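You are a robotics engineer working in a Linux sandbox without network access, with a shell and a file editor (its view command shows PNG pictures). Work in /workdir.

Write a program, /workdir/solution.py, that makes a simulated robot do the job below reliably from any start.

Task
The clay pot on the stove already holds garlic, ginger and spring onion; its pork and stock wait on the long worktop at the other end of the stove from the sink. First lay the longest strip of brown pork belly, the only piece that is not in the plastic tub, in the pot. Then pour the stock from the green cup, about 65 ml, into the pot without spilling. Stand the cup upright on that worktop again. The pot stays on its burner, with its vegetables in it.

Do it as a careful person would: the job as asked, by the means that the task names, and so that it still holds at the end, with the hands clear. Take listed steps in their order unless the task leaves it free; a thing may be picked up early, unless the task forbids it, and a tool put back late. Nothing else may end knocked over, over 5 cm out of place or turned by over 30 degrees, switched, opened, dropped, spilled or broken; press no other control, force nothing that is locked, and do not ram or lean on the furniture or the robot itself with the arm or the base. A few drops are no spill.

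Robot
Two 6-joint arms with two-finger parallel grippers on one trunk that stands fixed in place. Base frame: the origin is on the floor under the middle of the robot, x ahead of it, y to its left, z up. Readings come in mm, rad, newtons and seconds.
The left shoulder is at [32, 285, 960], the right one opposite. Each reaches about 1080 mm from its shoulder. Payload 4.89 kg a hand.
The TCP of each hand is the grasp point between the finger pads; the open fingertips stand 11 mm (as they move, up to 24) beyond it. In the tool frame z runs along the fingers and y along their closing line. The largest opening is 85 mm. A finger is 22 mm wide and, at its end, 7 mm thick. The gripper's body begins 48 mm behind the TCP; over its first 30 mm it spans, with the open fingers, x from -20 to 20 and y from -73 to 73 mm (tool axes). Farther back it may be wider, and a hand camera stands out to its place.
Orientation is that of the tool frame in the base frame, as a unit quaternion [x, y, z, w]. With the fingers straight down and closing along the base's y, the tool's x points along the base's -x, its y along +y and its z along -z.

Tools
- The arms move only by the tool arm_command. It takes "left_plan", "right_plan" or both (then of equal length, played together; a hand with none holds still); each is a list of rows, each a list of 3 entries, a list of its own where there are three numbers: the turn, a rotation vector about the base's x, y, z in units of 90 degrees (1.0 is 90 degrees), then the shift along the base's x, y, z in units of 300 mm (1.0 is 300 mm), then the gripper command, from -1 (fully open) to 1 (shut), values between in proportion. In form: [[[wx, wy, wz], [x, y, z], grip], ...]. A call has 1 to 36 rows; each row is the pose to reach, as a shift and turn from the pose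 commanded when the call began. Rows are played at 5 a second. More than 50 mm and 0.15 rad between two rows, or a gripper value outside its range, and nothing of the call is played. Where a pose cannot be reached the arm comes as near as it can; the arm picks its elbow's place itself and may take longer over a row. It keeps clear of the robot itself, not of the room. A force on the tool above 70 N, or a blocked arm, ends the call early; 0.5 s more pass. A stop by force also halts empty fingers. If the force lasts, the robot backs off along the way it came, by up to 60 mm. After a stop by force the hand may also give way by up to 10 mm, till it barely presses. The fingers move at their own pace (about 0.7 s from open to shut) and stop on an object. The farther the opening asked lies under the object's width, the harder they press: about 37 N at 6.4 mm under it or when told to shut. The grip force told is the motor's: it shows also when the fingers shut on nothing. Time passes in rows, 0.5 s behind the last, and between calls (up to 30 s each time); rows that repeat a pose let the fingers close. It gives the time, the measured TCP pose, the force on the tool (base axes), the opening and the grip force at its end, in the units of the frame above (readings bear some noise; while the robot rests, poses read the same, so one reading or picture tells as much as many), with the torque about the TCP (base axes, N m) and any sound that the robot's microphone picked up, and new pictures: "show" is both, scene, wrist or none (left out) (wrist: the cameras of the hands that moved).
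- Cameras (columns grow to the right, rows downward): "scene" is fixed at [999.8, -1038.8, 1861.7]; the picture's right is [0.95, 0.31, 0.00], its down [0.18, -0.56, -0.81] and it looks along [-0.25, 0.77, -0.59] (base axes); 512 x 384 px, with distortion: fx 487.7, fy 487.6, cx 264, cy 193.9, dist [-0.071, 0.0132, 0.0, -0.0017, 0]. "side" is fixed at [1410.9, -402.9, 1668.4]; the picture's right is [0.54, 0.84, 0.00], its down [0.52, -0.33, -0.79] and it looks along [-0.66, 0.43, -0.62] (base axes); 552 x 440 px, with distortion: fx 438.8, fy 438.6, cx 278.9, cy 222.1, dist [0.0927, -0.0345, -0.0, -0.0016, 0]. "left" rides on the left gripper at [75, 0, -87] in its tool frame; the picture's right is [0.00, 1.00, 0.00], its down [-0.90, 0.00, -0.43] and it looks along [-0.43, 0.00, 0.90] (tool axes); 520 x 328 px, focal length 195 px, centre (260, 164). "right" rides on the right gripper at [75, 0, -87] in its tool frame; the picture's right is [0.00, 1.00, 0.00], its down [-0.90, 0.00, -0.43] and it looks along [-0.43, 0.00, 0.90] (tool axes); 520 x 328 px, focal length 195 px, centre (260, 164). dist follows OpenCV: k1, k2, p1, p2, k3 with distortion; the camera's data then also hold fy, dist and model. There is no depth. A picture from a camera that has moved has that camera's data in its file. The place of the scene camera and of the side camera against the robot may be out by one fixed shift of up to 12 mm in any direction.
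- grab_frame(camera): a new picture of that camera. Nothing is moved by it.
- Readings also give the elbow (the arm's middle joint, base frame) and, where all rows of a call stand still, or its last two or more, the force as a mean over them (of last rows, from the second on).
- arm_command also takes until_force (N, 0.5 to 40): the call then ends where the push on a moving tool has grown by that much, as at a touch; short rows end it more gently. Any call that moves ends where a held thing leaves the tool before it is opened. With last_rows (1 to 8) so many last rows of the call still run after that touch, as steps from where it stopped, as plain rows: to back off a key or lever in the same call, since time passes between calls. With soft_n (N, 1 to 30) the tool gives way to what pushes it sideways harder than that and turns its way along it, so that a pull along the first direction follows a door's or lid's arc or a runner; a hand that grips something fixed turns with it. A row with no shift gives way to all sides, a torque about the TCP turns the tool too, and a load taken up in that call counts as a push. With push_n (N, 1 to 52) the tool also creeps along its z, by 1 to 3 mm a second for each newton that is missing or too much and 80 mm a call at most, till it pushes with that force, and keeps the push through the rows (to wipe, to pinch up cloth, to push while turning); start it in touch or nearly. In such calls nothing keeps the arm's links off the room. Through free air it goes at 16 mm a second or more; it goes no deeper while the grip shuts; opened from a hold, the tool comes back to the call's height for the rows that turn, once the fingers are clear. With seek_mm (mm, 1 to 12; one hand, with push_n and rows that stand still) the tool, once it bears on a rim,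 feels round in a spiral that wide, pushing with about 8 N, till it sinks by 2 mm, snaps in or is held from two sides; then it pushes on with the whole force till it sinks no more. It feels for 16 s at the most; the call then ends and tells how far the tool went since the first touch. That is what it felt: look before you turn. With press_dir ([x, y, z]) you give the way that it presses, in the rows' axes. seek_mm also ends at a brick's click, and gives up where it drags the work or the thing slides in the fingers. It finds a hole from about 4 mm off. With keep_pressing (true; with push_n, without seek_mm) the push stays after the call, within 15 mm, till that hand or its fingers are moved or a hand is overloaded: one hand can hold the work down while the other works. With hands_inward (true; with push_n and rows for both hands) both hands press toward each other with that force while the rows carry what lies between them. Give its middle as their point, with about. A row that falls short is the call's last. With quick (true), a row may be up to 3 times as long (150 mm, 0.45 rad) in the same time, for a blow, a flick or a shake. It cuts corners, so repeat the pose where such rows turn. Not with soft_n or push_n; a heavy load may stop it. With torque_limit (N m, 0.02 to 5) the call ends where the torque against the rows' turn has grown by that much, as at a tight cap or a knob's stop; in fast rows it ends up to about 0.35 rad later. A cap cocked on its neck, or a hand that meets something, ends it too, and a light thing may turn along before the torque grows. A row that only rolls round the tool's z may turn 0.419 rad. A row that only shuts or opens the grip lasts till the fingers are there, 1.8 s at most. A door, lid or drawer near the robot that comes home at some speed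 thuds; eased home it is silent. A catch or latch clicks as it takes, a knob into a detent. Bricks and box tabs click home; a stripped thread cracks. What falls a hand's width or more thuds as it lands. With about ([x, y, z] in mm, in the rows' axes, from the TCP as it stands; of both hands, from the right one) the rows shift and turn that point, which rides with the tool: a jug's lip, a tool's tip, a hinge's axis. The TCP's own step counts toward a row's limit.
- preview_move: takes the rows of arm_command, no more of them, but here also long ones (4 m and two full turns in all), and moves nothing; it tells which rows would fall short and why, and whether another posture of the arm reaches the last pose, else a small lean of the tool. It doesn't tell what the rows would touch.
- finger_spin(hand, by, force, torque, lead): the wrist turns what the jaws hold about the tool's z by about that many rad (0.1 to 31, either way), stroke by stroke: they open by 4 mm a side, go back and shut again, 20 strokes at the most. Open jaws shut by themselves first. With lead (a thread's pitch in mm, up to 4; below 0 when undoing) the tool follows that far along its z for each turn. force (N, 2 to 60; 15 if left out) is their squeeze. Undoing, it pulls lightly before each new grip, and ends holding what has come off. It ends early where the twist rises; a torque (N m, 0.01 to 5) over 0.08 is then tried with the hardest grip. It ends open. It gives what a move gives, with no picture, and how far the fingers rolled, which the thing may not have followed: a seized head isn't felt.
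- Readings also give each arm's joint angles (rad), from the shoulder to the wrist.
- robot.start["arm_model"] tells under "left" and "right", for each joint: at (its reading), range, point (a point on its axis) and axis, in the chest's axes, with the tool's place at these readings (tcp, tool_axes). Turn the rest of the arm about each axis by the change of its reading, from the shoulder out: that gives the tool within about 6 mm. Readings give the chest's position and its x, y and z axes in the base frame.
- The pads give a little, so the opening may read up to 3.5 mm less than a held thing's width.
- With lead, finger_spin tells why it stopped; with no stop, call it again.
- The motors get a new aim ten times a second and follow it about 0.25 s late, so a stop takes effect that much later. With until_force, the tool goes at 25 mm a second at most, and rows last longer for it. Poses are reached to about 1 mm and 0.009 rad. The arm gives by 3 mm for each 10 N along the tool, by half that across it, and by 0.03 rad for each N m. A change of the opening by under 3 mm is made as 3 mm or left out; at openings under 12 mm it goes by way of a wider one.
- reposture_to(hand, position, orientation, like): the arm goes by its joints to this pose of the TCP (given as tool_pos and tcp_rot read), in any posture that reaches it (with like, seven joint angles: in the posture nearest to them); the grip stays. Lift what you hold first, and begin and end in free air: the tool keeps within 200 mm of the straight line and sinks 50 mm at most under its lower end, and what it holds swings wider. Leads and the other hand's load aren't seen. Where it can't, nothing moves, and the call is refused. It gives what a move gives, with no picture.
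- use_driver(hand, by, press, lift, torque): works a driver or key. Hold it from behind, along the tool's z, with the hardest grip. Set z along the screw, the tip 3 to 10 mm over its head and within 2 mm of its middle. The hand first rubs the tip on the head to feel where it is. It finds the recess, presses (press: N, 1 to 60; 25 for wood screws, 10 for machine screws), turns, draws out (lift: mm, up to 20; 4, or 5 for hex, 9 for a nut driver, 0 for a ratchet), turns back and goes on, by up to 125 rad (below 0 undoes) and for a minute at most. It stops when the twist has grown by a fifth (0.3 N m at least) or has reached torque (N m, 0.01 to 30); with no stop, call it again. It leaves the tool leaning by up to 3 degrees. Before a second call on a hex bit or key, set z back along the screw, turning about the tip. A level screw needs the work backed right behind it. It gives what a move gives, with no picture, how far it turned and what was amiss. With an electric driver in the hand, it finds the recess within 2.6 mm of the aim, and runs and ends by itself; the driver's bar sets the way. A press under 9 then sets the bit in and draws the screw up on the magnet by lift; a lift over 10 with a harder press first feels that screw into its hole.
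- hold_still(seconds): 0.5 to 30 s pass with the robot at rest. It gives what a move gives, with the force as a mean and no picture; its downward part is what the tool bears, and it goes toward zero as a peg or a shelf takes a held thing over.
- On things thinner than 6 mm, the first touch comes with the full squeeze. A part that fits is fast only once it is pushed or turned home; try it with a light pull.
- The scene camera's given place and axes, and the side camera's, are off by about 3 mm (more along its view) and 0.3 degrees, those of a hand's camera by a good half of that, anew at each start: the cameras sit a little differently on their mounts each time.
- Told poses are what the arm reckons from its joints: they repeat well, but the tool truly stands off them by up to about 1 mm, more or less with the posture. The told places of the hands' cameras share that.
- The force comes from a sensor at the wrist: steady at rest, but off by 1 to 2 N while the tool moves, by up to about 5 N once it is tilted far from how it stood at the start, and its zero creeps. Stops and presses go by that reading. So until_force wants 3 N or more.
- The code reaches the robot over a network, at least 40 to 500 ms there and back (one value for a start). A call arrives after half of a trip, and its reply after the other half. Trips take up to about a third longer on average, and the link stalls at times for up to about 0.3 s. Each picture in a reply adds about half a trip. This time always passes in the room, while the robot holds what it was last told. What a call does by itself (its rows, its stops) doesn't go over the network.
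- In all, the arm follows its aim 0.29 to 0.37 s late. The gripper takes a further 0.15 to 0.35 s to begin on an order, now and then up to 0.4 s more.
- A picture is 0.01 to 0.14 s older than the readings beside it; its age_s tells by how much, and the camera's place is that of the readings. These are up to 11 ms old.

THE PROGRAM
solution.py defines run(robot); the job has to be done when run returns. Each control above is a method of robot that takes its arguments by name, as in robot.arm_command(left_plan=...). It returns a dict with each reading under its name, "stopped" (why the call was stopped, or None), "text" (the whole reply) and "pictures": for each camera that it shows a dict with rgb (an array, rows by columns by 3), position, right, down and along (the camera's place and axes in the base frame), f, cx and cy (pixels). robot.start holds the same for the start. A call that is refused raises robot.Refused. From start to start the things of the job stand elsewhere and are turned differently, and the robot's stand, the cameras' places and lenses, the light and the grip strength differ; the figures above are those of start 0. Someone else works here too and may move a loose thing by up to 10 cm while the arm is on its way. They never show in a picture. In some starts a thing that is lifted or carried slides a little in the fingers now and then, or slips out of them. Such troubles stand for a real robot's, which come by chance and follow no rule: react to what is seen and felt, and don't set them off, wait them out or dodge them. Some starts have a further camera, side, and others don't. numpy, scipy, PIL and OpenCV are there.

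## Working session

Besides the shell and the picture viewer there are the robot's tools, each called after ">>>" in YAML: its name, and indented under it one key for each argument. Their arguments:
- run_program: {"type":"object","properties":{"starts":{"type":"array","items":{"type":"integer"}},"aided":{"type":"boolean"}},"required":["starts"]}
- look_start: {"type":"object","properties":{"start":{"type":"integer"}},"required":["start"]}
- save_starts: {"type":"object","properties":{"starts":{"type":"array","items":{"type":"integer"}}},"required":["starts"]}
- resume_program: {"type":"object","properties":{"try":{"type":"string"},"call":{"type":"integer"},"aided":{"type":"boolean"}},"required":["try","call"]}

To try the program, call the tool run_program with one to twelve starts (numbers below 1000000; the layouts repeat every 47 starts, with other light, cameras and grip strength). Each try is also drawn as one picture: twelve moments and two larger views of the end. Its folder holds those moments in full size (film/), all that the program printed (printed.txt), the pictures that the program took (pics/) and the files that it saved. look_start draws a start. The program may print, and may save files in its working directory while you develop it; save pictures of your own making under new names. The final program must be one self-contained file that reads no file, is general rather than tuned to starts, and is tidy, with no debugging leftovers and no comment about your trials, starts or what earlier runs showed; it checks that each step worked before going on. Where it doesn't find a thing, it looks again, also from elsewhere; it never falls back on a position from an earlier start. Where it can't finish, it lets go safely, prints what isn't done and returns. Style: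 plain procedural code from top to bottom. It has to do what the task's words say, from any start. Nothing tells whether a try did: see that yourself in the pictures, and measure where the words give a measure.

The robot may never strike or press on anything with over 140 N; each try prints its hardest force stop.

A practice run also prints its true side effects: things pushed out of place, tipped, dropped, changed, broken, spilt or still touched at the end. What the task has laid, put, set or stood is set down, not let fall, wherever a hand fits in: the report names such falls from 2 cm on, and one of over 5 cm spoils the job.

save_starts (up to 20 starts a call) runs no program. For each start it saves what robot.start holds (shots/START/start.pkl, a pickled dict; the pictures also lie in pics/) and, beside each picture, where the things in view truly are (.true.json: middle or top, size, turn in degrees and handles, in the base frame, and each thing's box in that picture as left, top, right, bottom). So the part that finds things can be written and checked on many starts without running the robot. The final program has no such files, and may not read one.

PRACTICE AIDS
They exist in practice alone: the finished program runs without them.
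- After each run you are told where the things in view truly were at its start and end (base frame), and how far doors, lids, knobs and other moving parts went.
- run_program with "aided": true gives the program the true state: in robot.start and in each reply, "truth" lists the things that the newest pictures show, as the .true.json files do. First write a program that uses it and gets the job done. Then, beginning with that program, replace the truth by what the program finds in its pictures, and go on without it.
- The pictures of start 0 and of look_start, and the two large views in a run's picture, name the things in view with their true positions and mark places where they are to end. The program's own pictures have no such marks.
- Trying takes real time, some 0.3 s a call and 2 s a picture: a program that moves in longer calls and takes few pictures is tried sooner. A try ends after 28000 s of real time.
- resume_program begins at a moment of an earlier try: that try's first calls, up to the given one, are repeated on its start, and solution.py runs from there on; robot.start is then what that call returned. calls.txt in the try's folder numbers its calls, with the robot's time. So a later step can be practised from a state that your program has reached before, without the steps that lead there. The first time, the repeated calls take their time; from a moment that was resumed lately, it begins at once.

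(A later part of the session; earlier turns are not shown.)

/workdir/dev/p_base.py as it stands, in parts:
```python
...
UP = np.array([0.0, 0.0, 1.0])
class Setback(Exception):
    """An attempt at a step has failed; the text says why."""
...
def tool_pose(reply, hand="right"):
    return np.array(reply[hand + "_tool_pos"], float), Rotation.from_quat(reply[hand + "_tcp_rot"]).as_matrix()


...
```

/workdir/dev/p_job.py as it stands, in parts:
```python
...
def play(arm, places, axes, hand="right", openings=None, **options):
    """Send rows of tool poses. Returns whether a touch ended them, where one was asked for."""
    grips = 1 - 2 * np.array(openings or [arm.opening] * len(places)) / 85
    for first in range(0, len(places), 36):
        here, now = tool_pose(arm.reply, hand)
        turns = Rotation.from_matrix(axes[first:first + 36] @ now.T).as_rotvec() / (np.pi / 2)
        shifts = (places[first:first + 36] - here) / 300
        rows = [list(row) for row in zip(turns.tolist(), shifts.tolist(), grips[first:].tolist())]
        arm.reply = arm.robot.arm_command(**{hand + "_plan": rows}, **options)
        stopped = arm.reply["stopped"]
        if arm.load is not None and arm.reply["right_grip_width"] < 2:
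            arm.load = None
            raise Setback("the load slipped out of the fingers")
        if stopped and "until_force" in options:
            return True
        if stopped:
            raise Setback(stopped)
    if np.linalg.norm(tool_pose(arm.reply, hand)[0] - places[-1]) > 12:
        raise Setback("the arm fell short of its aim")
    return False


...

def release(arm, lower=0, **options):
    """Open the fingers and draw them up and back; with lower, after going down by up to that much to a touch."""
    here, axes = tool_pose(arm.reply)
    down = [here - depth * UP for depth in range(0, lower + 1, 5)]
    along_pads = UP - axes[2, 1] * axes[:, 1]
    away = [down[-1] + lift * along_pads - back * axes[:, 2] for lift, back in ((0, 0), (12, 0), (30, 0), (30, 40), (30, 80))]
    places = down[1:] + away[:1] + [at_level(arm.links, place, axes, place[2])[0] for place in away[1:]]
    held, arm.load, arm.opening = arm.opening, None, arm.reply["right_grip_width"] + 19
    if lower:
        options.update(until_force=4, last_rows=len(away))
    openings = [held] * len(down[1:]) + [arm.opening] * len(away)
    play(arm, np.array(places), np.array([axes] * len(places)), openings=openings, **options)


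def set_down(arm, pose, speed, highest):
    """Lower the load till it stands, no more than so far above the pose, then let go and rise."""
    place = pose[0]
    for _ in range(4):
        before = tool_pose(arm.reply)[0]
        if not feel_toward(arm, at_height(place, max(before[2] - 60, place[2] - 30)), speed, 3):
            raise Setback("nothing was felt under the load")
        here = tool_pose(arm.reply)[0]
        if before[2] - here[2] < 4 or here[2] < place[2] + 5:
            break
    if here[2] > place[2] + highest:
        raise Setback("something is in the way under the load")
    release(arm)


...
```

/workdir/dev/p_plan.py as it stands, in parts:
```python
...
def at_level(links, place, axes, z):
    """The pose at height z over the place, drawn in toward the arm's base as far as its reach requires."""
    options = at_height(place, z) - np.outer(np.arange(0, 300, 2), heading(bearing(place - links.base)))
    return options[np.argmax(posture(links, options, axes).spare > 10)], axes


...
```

```bash
cd /workdir/dev; cat p_plan.py; cat p_log.py p_check.py; cat endcheck.py; ls /workdir; ls /workdir/* | head -80
```

```text
# ---------------------------------------------------------------- planning

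def arm_links(start):
    """The base of the right arm and the lengths of its links, from the robot's own model."""
    model = start["arm_model"]["right"]
    points = np.array(model["point"]) + start["chest position"]
    tcp, along = np.array(model["tcp"]) + start["chest position"], np.array(model["tool_axes"][2])
    normal = np.array(model["axis"][1])
    hand = (tcp - points[5]) @ along
    wrist = tcp - hand * along
    upper, fore, link = (np.linalg.norm(np.cross(v, normal))
                         for v in (points[3] - points[1], points[4] - points[3], wrist - points[4]))
    return SimpleNamespace(base=points[0], span=upper + fore, side=(wrist - points[0]) @ normal, link=link, hand=hand)


def posture(links, place, axes):
    """How the arm stands for a tool pose: spare reach, wrist roll (rad), wrist bend and the wrist's joints."""
    along = axes[..., 2]
    last = place - links.hand * along
    swing = bearing(last - links.base) - np.degrees(np.arcsin(np.minimum(links.side / gap(last, links.base), 1)))
    normal = heading(swing + 90)
    middle_axis = np.cross(along, normal)
    bend = np.linalg.norm(middle_axis, axis=-1)
    middle_axis = middle_axis / bend[..., None]
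    middle = last - links.link * middle_axis
    first = middle - links.side * normal
    roll = np.arctan2((middle_axis * axes[..., 1]).sum(-1), -(middle_axis * axes[..., 0]).sum(-1))
    spare = links.span - np.linalg.norm(first - links.base, axis=-1)
    joints = [first - 30 * normal, first + 50 * normal, middle, middle - 25 * middle_axis, last, last + 100 * along]
    return SimpleNamespace(spare=spare, roll=roll, bend=bend, joints=joints)


def reachable(links, place, axes, margin=1.0):
    """Whether the pose keeps clear of the stretched arm, of the roll's end stop and of the flat wrist."""
    state = posture(links, place, axes)
    return (state.spare > 3 + 7 * margin) & (abs(state.roll) < 3.05 - 0.04 * margin) & (state.bend > 0.3 + 0.1 * margin)


def roll_side(links, place, axes):
    """The camera is on top near both ends of the wrist's roll; this tells which end a pose is at."""
    return np.sign(posture(links, place, axes).roll)


def at_level(links, place, axes, z):
    """The pose at height z over the place, drawn in toward the arm's base as far as its reach requires."""
    options = at_height(place, z) - np.outer(np.arange(0, 300, 2), heading(bearing(place - links.base)))
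    return options[np.argmax(posture(links, options, axes).spare > 10)], axes


def backed_off(links, pose, distance):
    """The pose drawn back along the fingers, from where the camera sees what lies before them."""
    place = pose[0] - distance * pose[1][:, 2]
    return at_level(links, place, pose[1], place[2])


def path_through(links, pose, stops):
    """Rows of tool poses through the stops (pose, speed), in arcs about the arm's base, with eased ends."""
    own = yaw(-bearing(pose[0] - links.base)) @ pose[1]

    def polar(place, axes):
        angle = bearing(place - links.base)
        return [angle, gap(place, links.base), place[2], *Rotation.from_matrix(yaw(-angle) @ axes @ own.T).as_rotvec()]

    knots, times = [polar(*pose)], [0.0]
    for goal, speed in stops:
        times.append(times[-1] + max(np.linalg.norm(goal[0] - pose[0]), 6 * angle_between(goal[1], pose[1]), 1) / speed)
        knots.append(polar(*goal))
        pose = goal
    ticks = np.arange(-2, np.ceil(5 * times[-1]) + 4) / 5
    tracks = [np.interp(ticks, times, knot) for knot in zip(*knots)]
    angle, radius, z, *spin = [np.convolve(track, np.ones(4) / 4, "valid") for track in tracks]
    places = at_height(links.base, 0) + radius[:, None] * heading(angle) + np.outer(z, UP)
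    return places, yaw(angle) @ Rotation.from_rotvec(np.transpose(spin)).as_matrix() @ own


def can_pick(links, pose):
    """Whether the hand can close in on the pose and lift from it without crossing the roll's end stop."""
    near = pose[0] - NEAR_LOOK * pose[1][:, 2], pose[1]
    poses = [pose, near, backed_off(links, pose, FAR_LOOK), at_level(links, *pose, CARRY_Z)]
    return all(reachable(links, *p) and roll_side(links, *p) == roll_side(links, *pose) for p in poses)


def knuckles_fit(places, axes, pot):
    """Whether the widest part of the gripper stays off the inside of the pot."""
    knuckles = np.array([places + axes @ corner for corner in corners((-14, 14), (-68, 68), (-77,))])
    radii, heights = zip(*POT_PROFILE)
    return (gap(knuckles, pot) < np.interp(knuckles[..., 2], heights, radii)).all(0)


def pork_bed(links, pot, grasp):
    """Tool pose that lays the strip through the middle of the pot, or None.

    If it can, it lies crosswise, where it holds the vegetables down. For reach it is tipped onto its near edge,
    never so far that it would not settle back flat.
    """
    side, half = roll_side(links, *grasp), PORK_SIZE[1] / 2
    swing, back, tip = corners(range(0, 76, 15), range(0, 31, 5), range(0, 37, 2)).T
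    across, tipped = yaw(bearing(pot - links.base) + 8 - side * swing), turn([0, -1, 0], tip)
    edge = at_height(pot, POT_BED_Z) - (back + half)[:, None] * across[..., 0] + 3 * across[..., 1]
    places = edge + across @ tipped @ [half, 0, PORK_GRIP_HEIGHT]
    axes = across @ tipped @ yaw(180 * (side < 0) - bearing(grasp[1][:, 1])) @ grasp[1]
    fits = reachable(links, places, axes) & knuckles_fit(places, axes, pot)
    return next((pose for pose in zip(places[fits], axes[fits]) if wrist_clearance(links, *pose, pot) > 10), None)


def pork_grasps(links, pork, pot):
    """Tool poses across the middle of the strip with which it can be laid in the pot, the most upright first."""
    place, angle = at_height(pork[0], TOP_Z + PORK_GRIP_HEIGHT), pork[1]
    ends = sorted((angle, angle + 180), key=lambda end: abs(wrap(end - bearing(place - links.base))))
    poses = [(place, leaning(end + skew, lean))
             for skew in (0, 10, -10) for lean in (0, 10, -10, 20, 30, 40) for end in ends]
    return [pose for pose in poses if can_pick(links, pose) and pork_bed(links, pot, pose)]


def pinch_pose(rim, cup_axes, side):
    """Tool pose that pinches the cup's wall on its right (side 1) or left (-1), well above the stock."""
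    axes = turn([1, 0, 0], side * CUP_FLARE) @ leaning(0)
    return rim + cup_axes @ (np.array([9.0, -42.0 * side, -17.0]) - 24 * axes[:, 2]), cup_axes @ axes


def pinch_azimuths(links, place, side, skews):
    """Headings of the hand that lie so many degrees off the roll's end stop, toward the side that it pours to."""
    return bearing(place - links.base) - 9 + side * (11 + np.asarray(skews))


def cup_grasps(links, cup, sides):
    """Pinches that keep off the handle and leave the wrist free to roll for the pour, the best first."""
    rim, handle = cup
    poses = [pinch_pose(rim, yaw(azimuth), side)
             for side in sides for azimuth in pinch_azimuths(links, rim, side, range(0, 80, 4))
             if handle is None or abs(wrap(handle - azimuth + 90 * side)) > 38]
    return [pose for pose in poses if can_pick(links, pose)]


def pour_poses(lip, first_yaw, last_yaw, side):
    """Tool poses that tip the cup by each of POUR_TILTS about the point of its rim opposite the pinch."""
    share = np.interp(POUR_TILTS, [10, 100], [0, 1])
    cup_axes = yaw(first_yaw + share * (last_yaw - first_yaw)) @ turn([-side, 0, 0], POUR_TILTS)
    heights = POT_TOP_Z + np.interp(POUR_TILTS, [0, 50, 100], [47, 38, 32])
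    return pinch_pose(at_height(lip, 0) + np.outer(heights, UP) - side * CUP_RADIUS * cup_axes[..., 1], cup_axes, side)


def wrist_clearance(links, places, axes, pot):
    """Least distance of the wrist's joints from the pot with its handles and from the stove."""
    joints = np.array(posture(links, places, axes).joints)
    beside, above = gap(joints, pot) - POT_OUTSIDE, joints[..., 2] - POT_TOP_Z
    from_pot = np.hypot(beside.clip(0), above.clip(0))
    return min(from_pot.min(), joints[..., 2].min() - TOP_Z - 35) - WRIST_RADIUS


def plan_pour(links, pot, side):
    """The pour that lands nearest to the middle of the pot and keeps the wrist well clear of it, or None."""
    outward = bearing(pot - links.base)
    firsts, lasts = pinch_azimuths(links, pot, side, (0, 10, 20)), pinch_azimuths(links, pot, side, range(-2, 69, 10))
    best = (np.inf, None)
    for back, across, first, last in itertools.product(range(0, 71, 10), (0, 20, 40), firsts, lasts):
        lip = pot + yaw(outward) @ [-back, side * across, 0]
        places, axes = pour_poses(lip, first, last, side)
        if reachable(links, places, axes).all():
            room = wrist_clearance(links, places, axes, pot)
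            cost = gap(lip + 10 * heading(last + 90 * side), pot) - 1.5 * min(room, 45) + 0.1 * abs(last - first)
            if room > 12 and cost < best[0]:
                best = (cost, list(zip(places, axes)))
    return best[1]


import pickle, time
_run = run
class _Logged:
    def __init__(s, r): s.r, s.log, s.start, s.Refused, s.t = r, [('start', {}, r.start, 0)], r.start, r.Refused, time.process_time()
    def __getattr__(s, n):
        def f(**k):
            cpu = time.process_time() - s.t
            x = getattr(s.r, n)(**k); s.log.append((n, k, x, cpu)); s.t = time.process_time(); return x
        return f
def run(robot):
    L = _Logged(robot)
    try: _run(L)
    finally: pickle.dump(L.log, open('log.pkl', 'wb'))
_run0 = _run
def _run(robot):
    global begin
    arms = []; b = begin
    def begin(r): arms.append(b(r)); return arms[0]
    _run0(robot); arm = arms[0]; robot.log.append(('end', {}, {'time': arm.reply['time']}, 0))
    if not any(x[1].get('quick') for x in robot.log): return
    arm.opening = 85; side = roll_side(arm.links, *tool_pose(arm.reply))
    glide(arm, ((at_height(arm.pot - 110 * heading(44), 1140), leaning(pinch_azimuths(arm.links, arm.pot, side, 4))), 400), quick=True, show='wrist')
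"""endcheck.py RUN: timing after the pour, sounds, and last look into the pot"""
from pics import *
ims=[];lab=[]
for d in sorted(glob.glob(f'/workdir/runs/{sys.argv[1]}_start*')):
    L=pickle.load(open(d+'/log.pkl','rb')); n=int(d.split('start')[1])
    q=[i for i,x in enumerate(L) if x[1].get('quick')]
    if not q: print(n,'no pour'); continue
    q=q[0]; t0=L[q][2]['time']; e=[x for x in L if x[0]=='end'] or [x for x in L if 'time' in x[2]][-1:]
    print(n,'hover -> end',round(e[0][2]['time']-t0,1),[(x[2]['heard'],round(x[2]['time']-t0,1)) for x in L if x[2].get('heard')])
    if len(sys.argv)>2: print('   ',[(x[0][:4],len(x[1].get('right_plan',[])),round(x[2]['time']-t0,1),int(x[2].get('right_tool_pos',[0]*3)[2]),x[2].get('right_grip_width')) for x in L[q-2:] if 'time' in x[2]])
    ims.append(L[-1][2]['pictures']['right']['rgb'][30:220,165:355]); lab.append(n)
sheet([cv2.resize(i,None,fx=2,fy=2,interpolation=cv2.INTER_CUBIC) for i in ims],4,'/tmp/a.png',1,lab)
dev
pics
runs
shots
solution.py
start0
/workdir/solution.py

/workdir/dev:
aided1.py
bak1
bak2
core.py
data
ds.py
endcheck.py
geo.py
harvest.py
inhand.py
kin.py
ld.py
mk.sh
p_base.py
p_check.py
p_job.py
p_log.py
p_plan.py
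p_see.py
pics.py
probe_pin.py
probe_pour.py
see.py
see_old.py
show.py
t1.py
t10.py
t11.py
t12.py
t13.py
t14.py
t15.py
t16.py
t17.py
t18.py
t19.py
t2.py
t20.py
t21.py
t22.py
t23.py
t24.py
t25.py
t26.py
t27.py
t3.py
t30.py
t31.py
t32.py
t33.py
t34.py
t35.py
t36.py
t4.py
t5.py
t6.py
t7.py
t8.py
t9.py
x_bed.py
x_paths.py

/workdir/pics:

/workdir/runs:
004_start0
005_start0
006_start1
007_start1
007_start2
007_start3
007_start4
007_start5
007_start6
008_start3
009_start3
```

```bash
cd /workdir/dev; ls /workdir/runs | tail -30; python - <<'E'
import pickle,glob
for d in sorted(glob.glob('/workdir/runs/025_start*')):
    L=pickle.load(open(d+'/log.pkl','rb'))
    for x in L:
        if 'last_rows' in x[1]:
            print(d); print({k:v for k,v in x[2].items() if k not in('pictures','text')}.keys()); print(x[2]['text'][:900]); print('----')
E
```

```text
020_start8
021_start141
021_start152
021_start36
021_start4
021_start5
021_start8
022_start14
022_start31
022_start36
022_start4
022_start40
022_start41
023_start12
023_start13
024_start189
024_start190
024_start191
024_start194
024_start197
024_start203
024_start205
024_start207
024_start209
024_start216
024_start221
024_start225
025_start12
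025_start189
025_start209
/workdir/runs/025_start12
dict_keys(['stopped', 'time', 'left_tool_pos', 'left_tcp_rot', 'left_wrist_force', 'left_torque', 'left_grip_width', 'left_gripper_force', 'left_joint angles', 'left_elbow', 'right_tool_pos', 'right_tcp_rot', 'right_wrist_force', 'right_torque', 'right_grip_width', 'right_gripper_force', 'right_joint angles', 'right_elbow', "right joints allow a turn about the tool's z of", 'a touch in row 5; it went on from row 8', 'chest position', 'chest axes', 'truth'])
time: 81.5
left_tool_pos: [340.7, 559.4, 1329.1]
left_tcp_rot: [0.0, 1.0, -0.001, 0.0]
left_wrist_force: [0.0, 0.0, 0.0]
left_torque: [-0.02, 0.01, 0.01]
left_grip_width: 85.2
left_gripper_force: 0.2
left_joint angles: [-0.904, -0.351, 0.0, 1.349, 0.997, 1.571, -0.904]
left_elbow: [-25.0, 301.1, 1359.0]
right_tool_pos: [761.3, -199.2, 1054.2]
right_tcp_rot: [0.908, 0.228, 0.327, -0.132]
right_wrist_force: [-0.2, -1.6, 0.5]
right_torque: [0.17, 0.02, 0.07]
right_grip_width: 26.7
right_gripper_force: 0.1
right_joint angles: [-0.012, 0.339, 0.0, 1.714, 2.667, 1.166, 2.766]
right_elbow: [201.1, -414.9, 1360.9]
right joints allow a turn about the tool's z of: [0.175, -5.76]
a touch in row 5; it went on from row 8
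chest position: [0.2, -0.0, 959.9]
chest axes: [[1.0, -0.0001, -0.0001], [0.0001, 1.0, 0.0], [0.0001, 0.0, 1.0]]
----
/workdir/runs/025_start189
dict_keys(['stopped', 'time', 'left_tool_pos', 'left_tcp_rot', 'left_wrist_force', 'left_torque', 'left_grip_width', 'left_gripper_force', 'left_joint angles', 'left_elbow', 'right_tool_pos', 'right_tcp_rot', 'right_wrist_force', 'right_torque', 'right_grip_width', 'right_gripper_force', 'right_joint angles', 'right_elbow', "right joints allow a turn about the tool's z of", 'a touch in row 5; it went on from row 8', 'chest position', 'chest axes', 'truth'])
time: 88.2
left_tool_pos: [340.2, 560.0, 1305.7]
left_tcp_rot: [0.0, 1.0, 0.0, 0.0]
left_wrist_force: [0.3, 0.3, -0.4]
left_torque: [-0.04, 0.03, -0.02]
left_grip_width: 85.3
left_gripper_force: 0.1
left_joint angles: [-0.906, -0.38, 0.0, 1.436, 1.054, 1.571, -0.908]
left_elbow: [-32.0, 291.1, 1355.2]
right_tool_pos: [838.7, -128.8, 1053.4]
right_tcp_rot: [0.903, 0.248, 0.323, -0.136]
right_wrist_force: [0.6, 0.4, -0.4]
right_torque: [-0.06, 0.03, -0.03]
right_grip_width: 27.3
right_gripper_force: 0.1
right_joint angles: [0.089, 0.553, 0.0, 1.396, 2.58, 1.204, 2.815]
right_elbow: [281.0, -393.1, 1321.9]
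right joints allow a turn about the tool's z of: [0.175, -5.76]
a touch in row 5; it went on from row 8
chest position: [0.4, 0.0, 959.9]
chest axes: [[1.0, -0.0001, -0.0002], [0.0001, 1.0, 0.0], [0.0002, 0.0, 1.0]]
----
/workdir/runs/025_start209
dict_keys(['stopped', 'time', 'left_tool_pos', 'left_tcp_rot', 'left_wrist_force', 'left_torque', 'left_grip_width', 'left_gripper_force', 'left_joint angles', 'left_elbow', 'right_tool_pos', 'right_tcp_rot', 'right_wrist_force', 'right_torque', 'right_grip_width', 'right_gripper_force', 'right_joint angles', 'right_elbow', "right joints allow a turn about the tool's z of", 'a touch in row 3; it went on from row 8', 'chest position', 'chest axes', 'truth'])
time: 86.7
left_tool_pos: [339.9, 559.9, 1306.6]
left_tcp_rot: [0.0, 1.0, 0.0, 0.0]
left_wrist_force: [0.3, 0.0, -0.1]
left_torque: [0.0, 0.05, 0.0]
left_grip_width: 85.1
left_gripper_force: 0.1
left_joint angles: [-0.906, -0.38, 0.0, 1.433, 1.052, 1.571, -0.906]
left_elbow: [-32.0, 292.1, 1354.9]
right_tool_pos: [828.1, -196.3, 1061.9]
right_tcp_rot: [0.911, 0.213, 0.33, -0.124]
right_wrist_force: [0.6, 0.5, -2.0]
right_torque: [0.07, -0.13, -0.02]
right_grip_width: 26.1
right_gripper_force: 0.1
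right_joint angles: [0.0, 0.475, 0.0, 1.497, 2.602, 1.196, 2.806]
right_elbow: [254.0, -413.0, 1337.9]
right joints allow a turn about the tool's z of: [0.175, -5.76]
a touch in row 3; it went on from row 8
chest position: [-0.3, -0.0, 960.0]
chest axes: [[1.0, -0.0001, 0.0001], [0.0001, 1.0, -0.0001], [-0.0001, 0.0001, 1.0]]
----
```

```bash
cd /workdir/dev; python - <<'E'
s=open('p_job.py').read()
old=s[s.index('def release('):s.index('def set_down(')]
new='''def release(arm, lower=0, **options):
    """Open the fingers and draw them up and back; with lower, after going down by up to that much to a touch."""
    here, axes = tool_pose(arm.reply)
    down = [here - depth * UP for depth in range(5, lower + 1, 5)]
    lowest, along_pads = here - lower * UP, UP - axes[2, 1] * axes[:, 1]
    away = [lowest + lift * along_pads - back * axes[:, 2] for lift, back in ((12, 0), (30, 0), (30, 40), (30, 80))]
    away = [lowest] + [at_level(arm.links, place, axes, place[2])[0] for place in away]
    held, arm.load, arm.opening = arm.opening, None, arm.reply["right_grip_width"] + 19
    if lower:
        options.update(until_force=4, last_rows=len(away))
    openings = [held] * len(down) + [arm.opening] * len(away)
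    stopped = play(arm, np.array(down + away), np.array([axes] * len(openings)), openings=openings, **options)
    if stopped or arm.reply["right_grip_width"] < arm.opening - 6:
        raise Setback("the fingers did not come clear of the load")


'''
s=s.replace(old,new)
s=s.replace('''    if np.linalg.norm(tool_pose(arm.reply, hand)[0] - places[-1]) > 12:
''','''    if "last_rows" not in options and np.linalg.norm(tool_pose(arm.reply, hand)[0] - places[-1]) > 12:
''')
open('p_job.py','w').write(s)
E
sh mk.sh; awk 'length>120{print FILENAME": "FNR": "length}' p_base.py p_see.py p_plan.py p_job.py; cat t36.py; ls /workdir/runs/025_start12 /workdir/runs/025_start12/film; python endcheck.py 025 v
```

```text
from pics import *
ims=[];lab=[]
for tag in sys.argv[1:]:
    L=log(tag); pot=at_height(truth(int(tag[9:])%47)['clay pot']['centre'],958)
    V=[(i,r,W) for i,r,W in views(L) if gap(r['right_tool_pos'],pot)<170 and r['right_grip_width']>80]
    for i,r,W in (V[0],V[-2],V[-1]):
        v=r['pictures']['right']; t=np.arange(-125,125,.5)
        cells=pot+np.stack(np.meshgrid(-t,-t,[0.],indexing='ij'),-1)[:,:,0]@yaw(52).T
        ims.append(cv2.remap(v['rgb'],project(v,cells)[0].astype(np.float32),None,cv2.INTER_CUBIC)); lab.append(f'{tag} {i}')
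sheet(ims,3,'/tmp/a.png',1,lab)
/workdir/runs/025_start12:
calls.txt
film
film.png
log.pkl
pics
printed.txt
solution.py

/workdir/runs/025_start12/film:
00_0s.png
01_8s.png
02_20s.png
03_25s.png
04_33s.png
05_41s.png
06_55s.png
07_63s.png
08_70s.png
09_78s.png
10_91s.png
11_91s.png
12 hover -> end 10.3 []
    [('arm_', 27, -7.3, 1138, 8.1), ('arm_', 32, 0.0, 977, 7.8), ('arm_', 12, 3.8, 1054, 26.7), ('hold', 0, 4.9, 1054, 26.7), ('arm_', 8, 7.2, 1140, 26.7), ('arm_', 12, 10.3, 1319, 85.2), ('end', 0, 10.3, 0, None), ('arm_', 10, 13.3, 1140, 85.2)]
189 hover -> end 10.6 []
    [('arm_', 28, -7.0, 1139, 8.1), ('arm_', 31, 0.0, 977, 8.1), ('arm_', 12, 3.8, 1053, 27.3), ('hold', 0, 4.9, 1054, 27.3), ('arm_', 8, 7.2, 1140, 27.3), ('arm_', 14, 10.6, 1319, 85.3), ('end', 0, 10.6, 0, None), ('arm_', 11, 13.7, 1139, 85.3)]
209 hover -> end 10.5 []
    [('arm_', 28, -7.5, 1138, 6.9), ('arm_', 32, 0.0, 977, 6.9), ('arm_', 12, 3.7, 1061, 26.1), ('hold', 0, 4.9, 1061, 26.1), ('arm_', 7, 7.1, 1139, 26.1), ('arm_', 13, 10.5, 1319, 85.1), ('end', 0, 10.5, 0, None), ('arm_', 10, 13.9, 1140, 85.1)]
```

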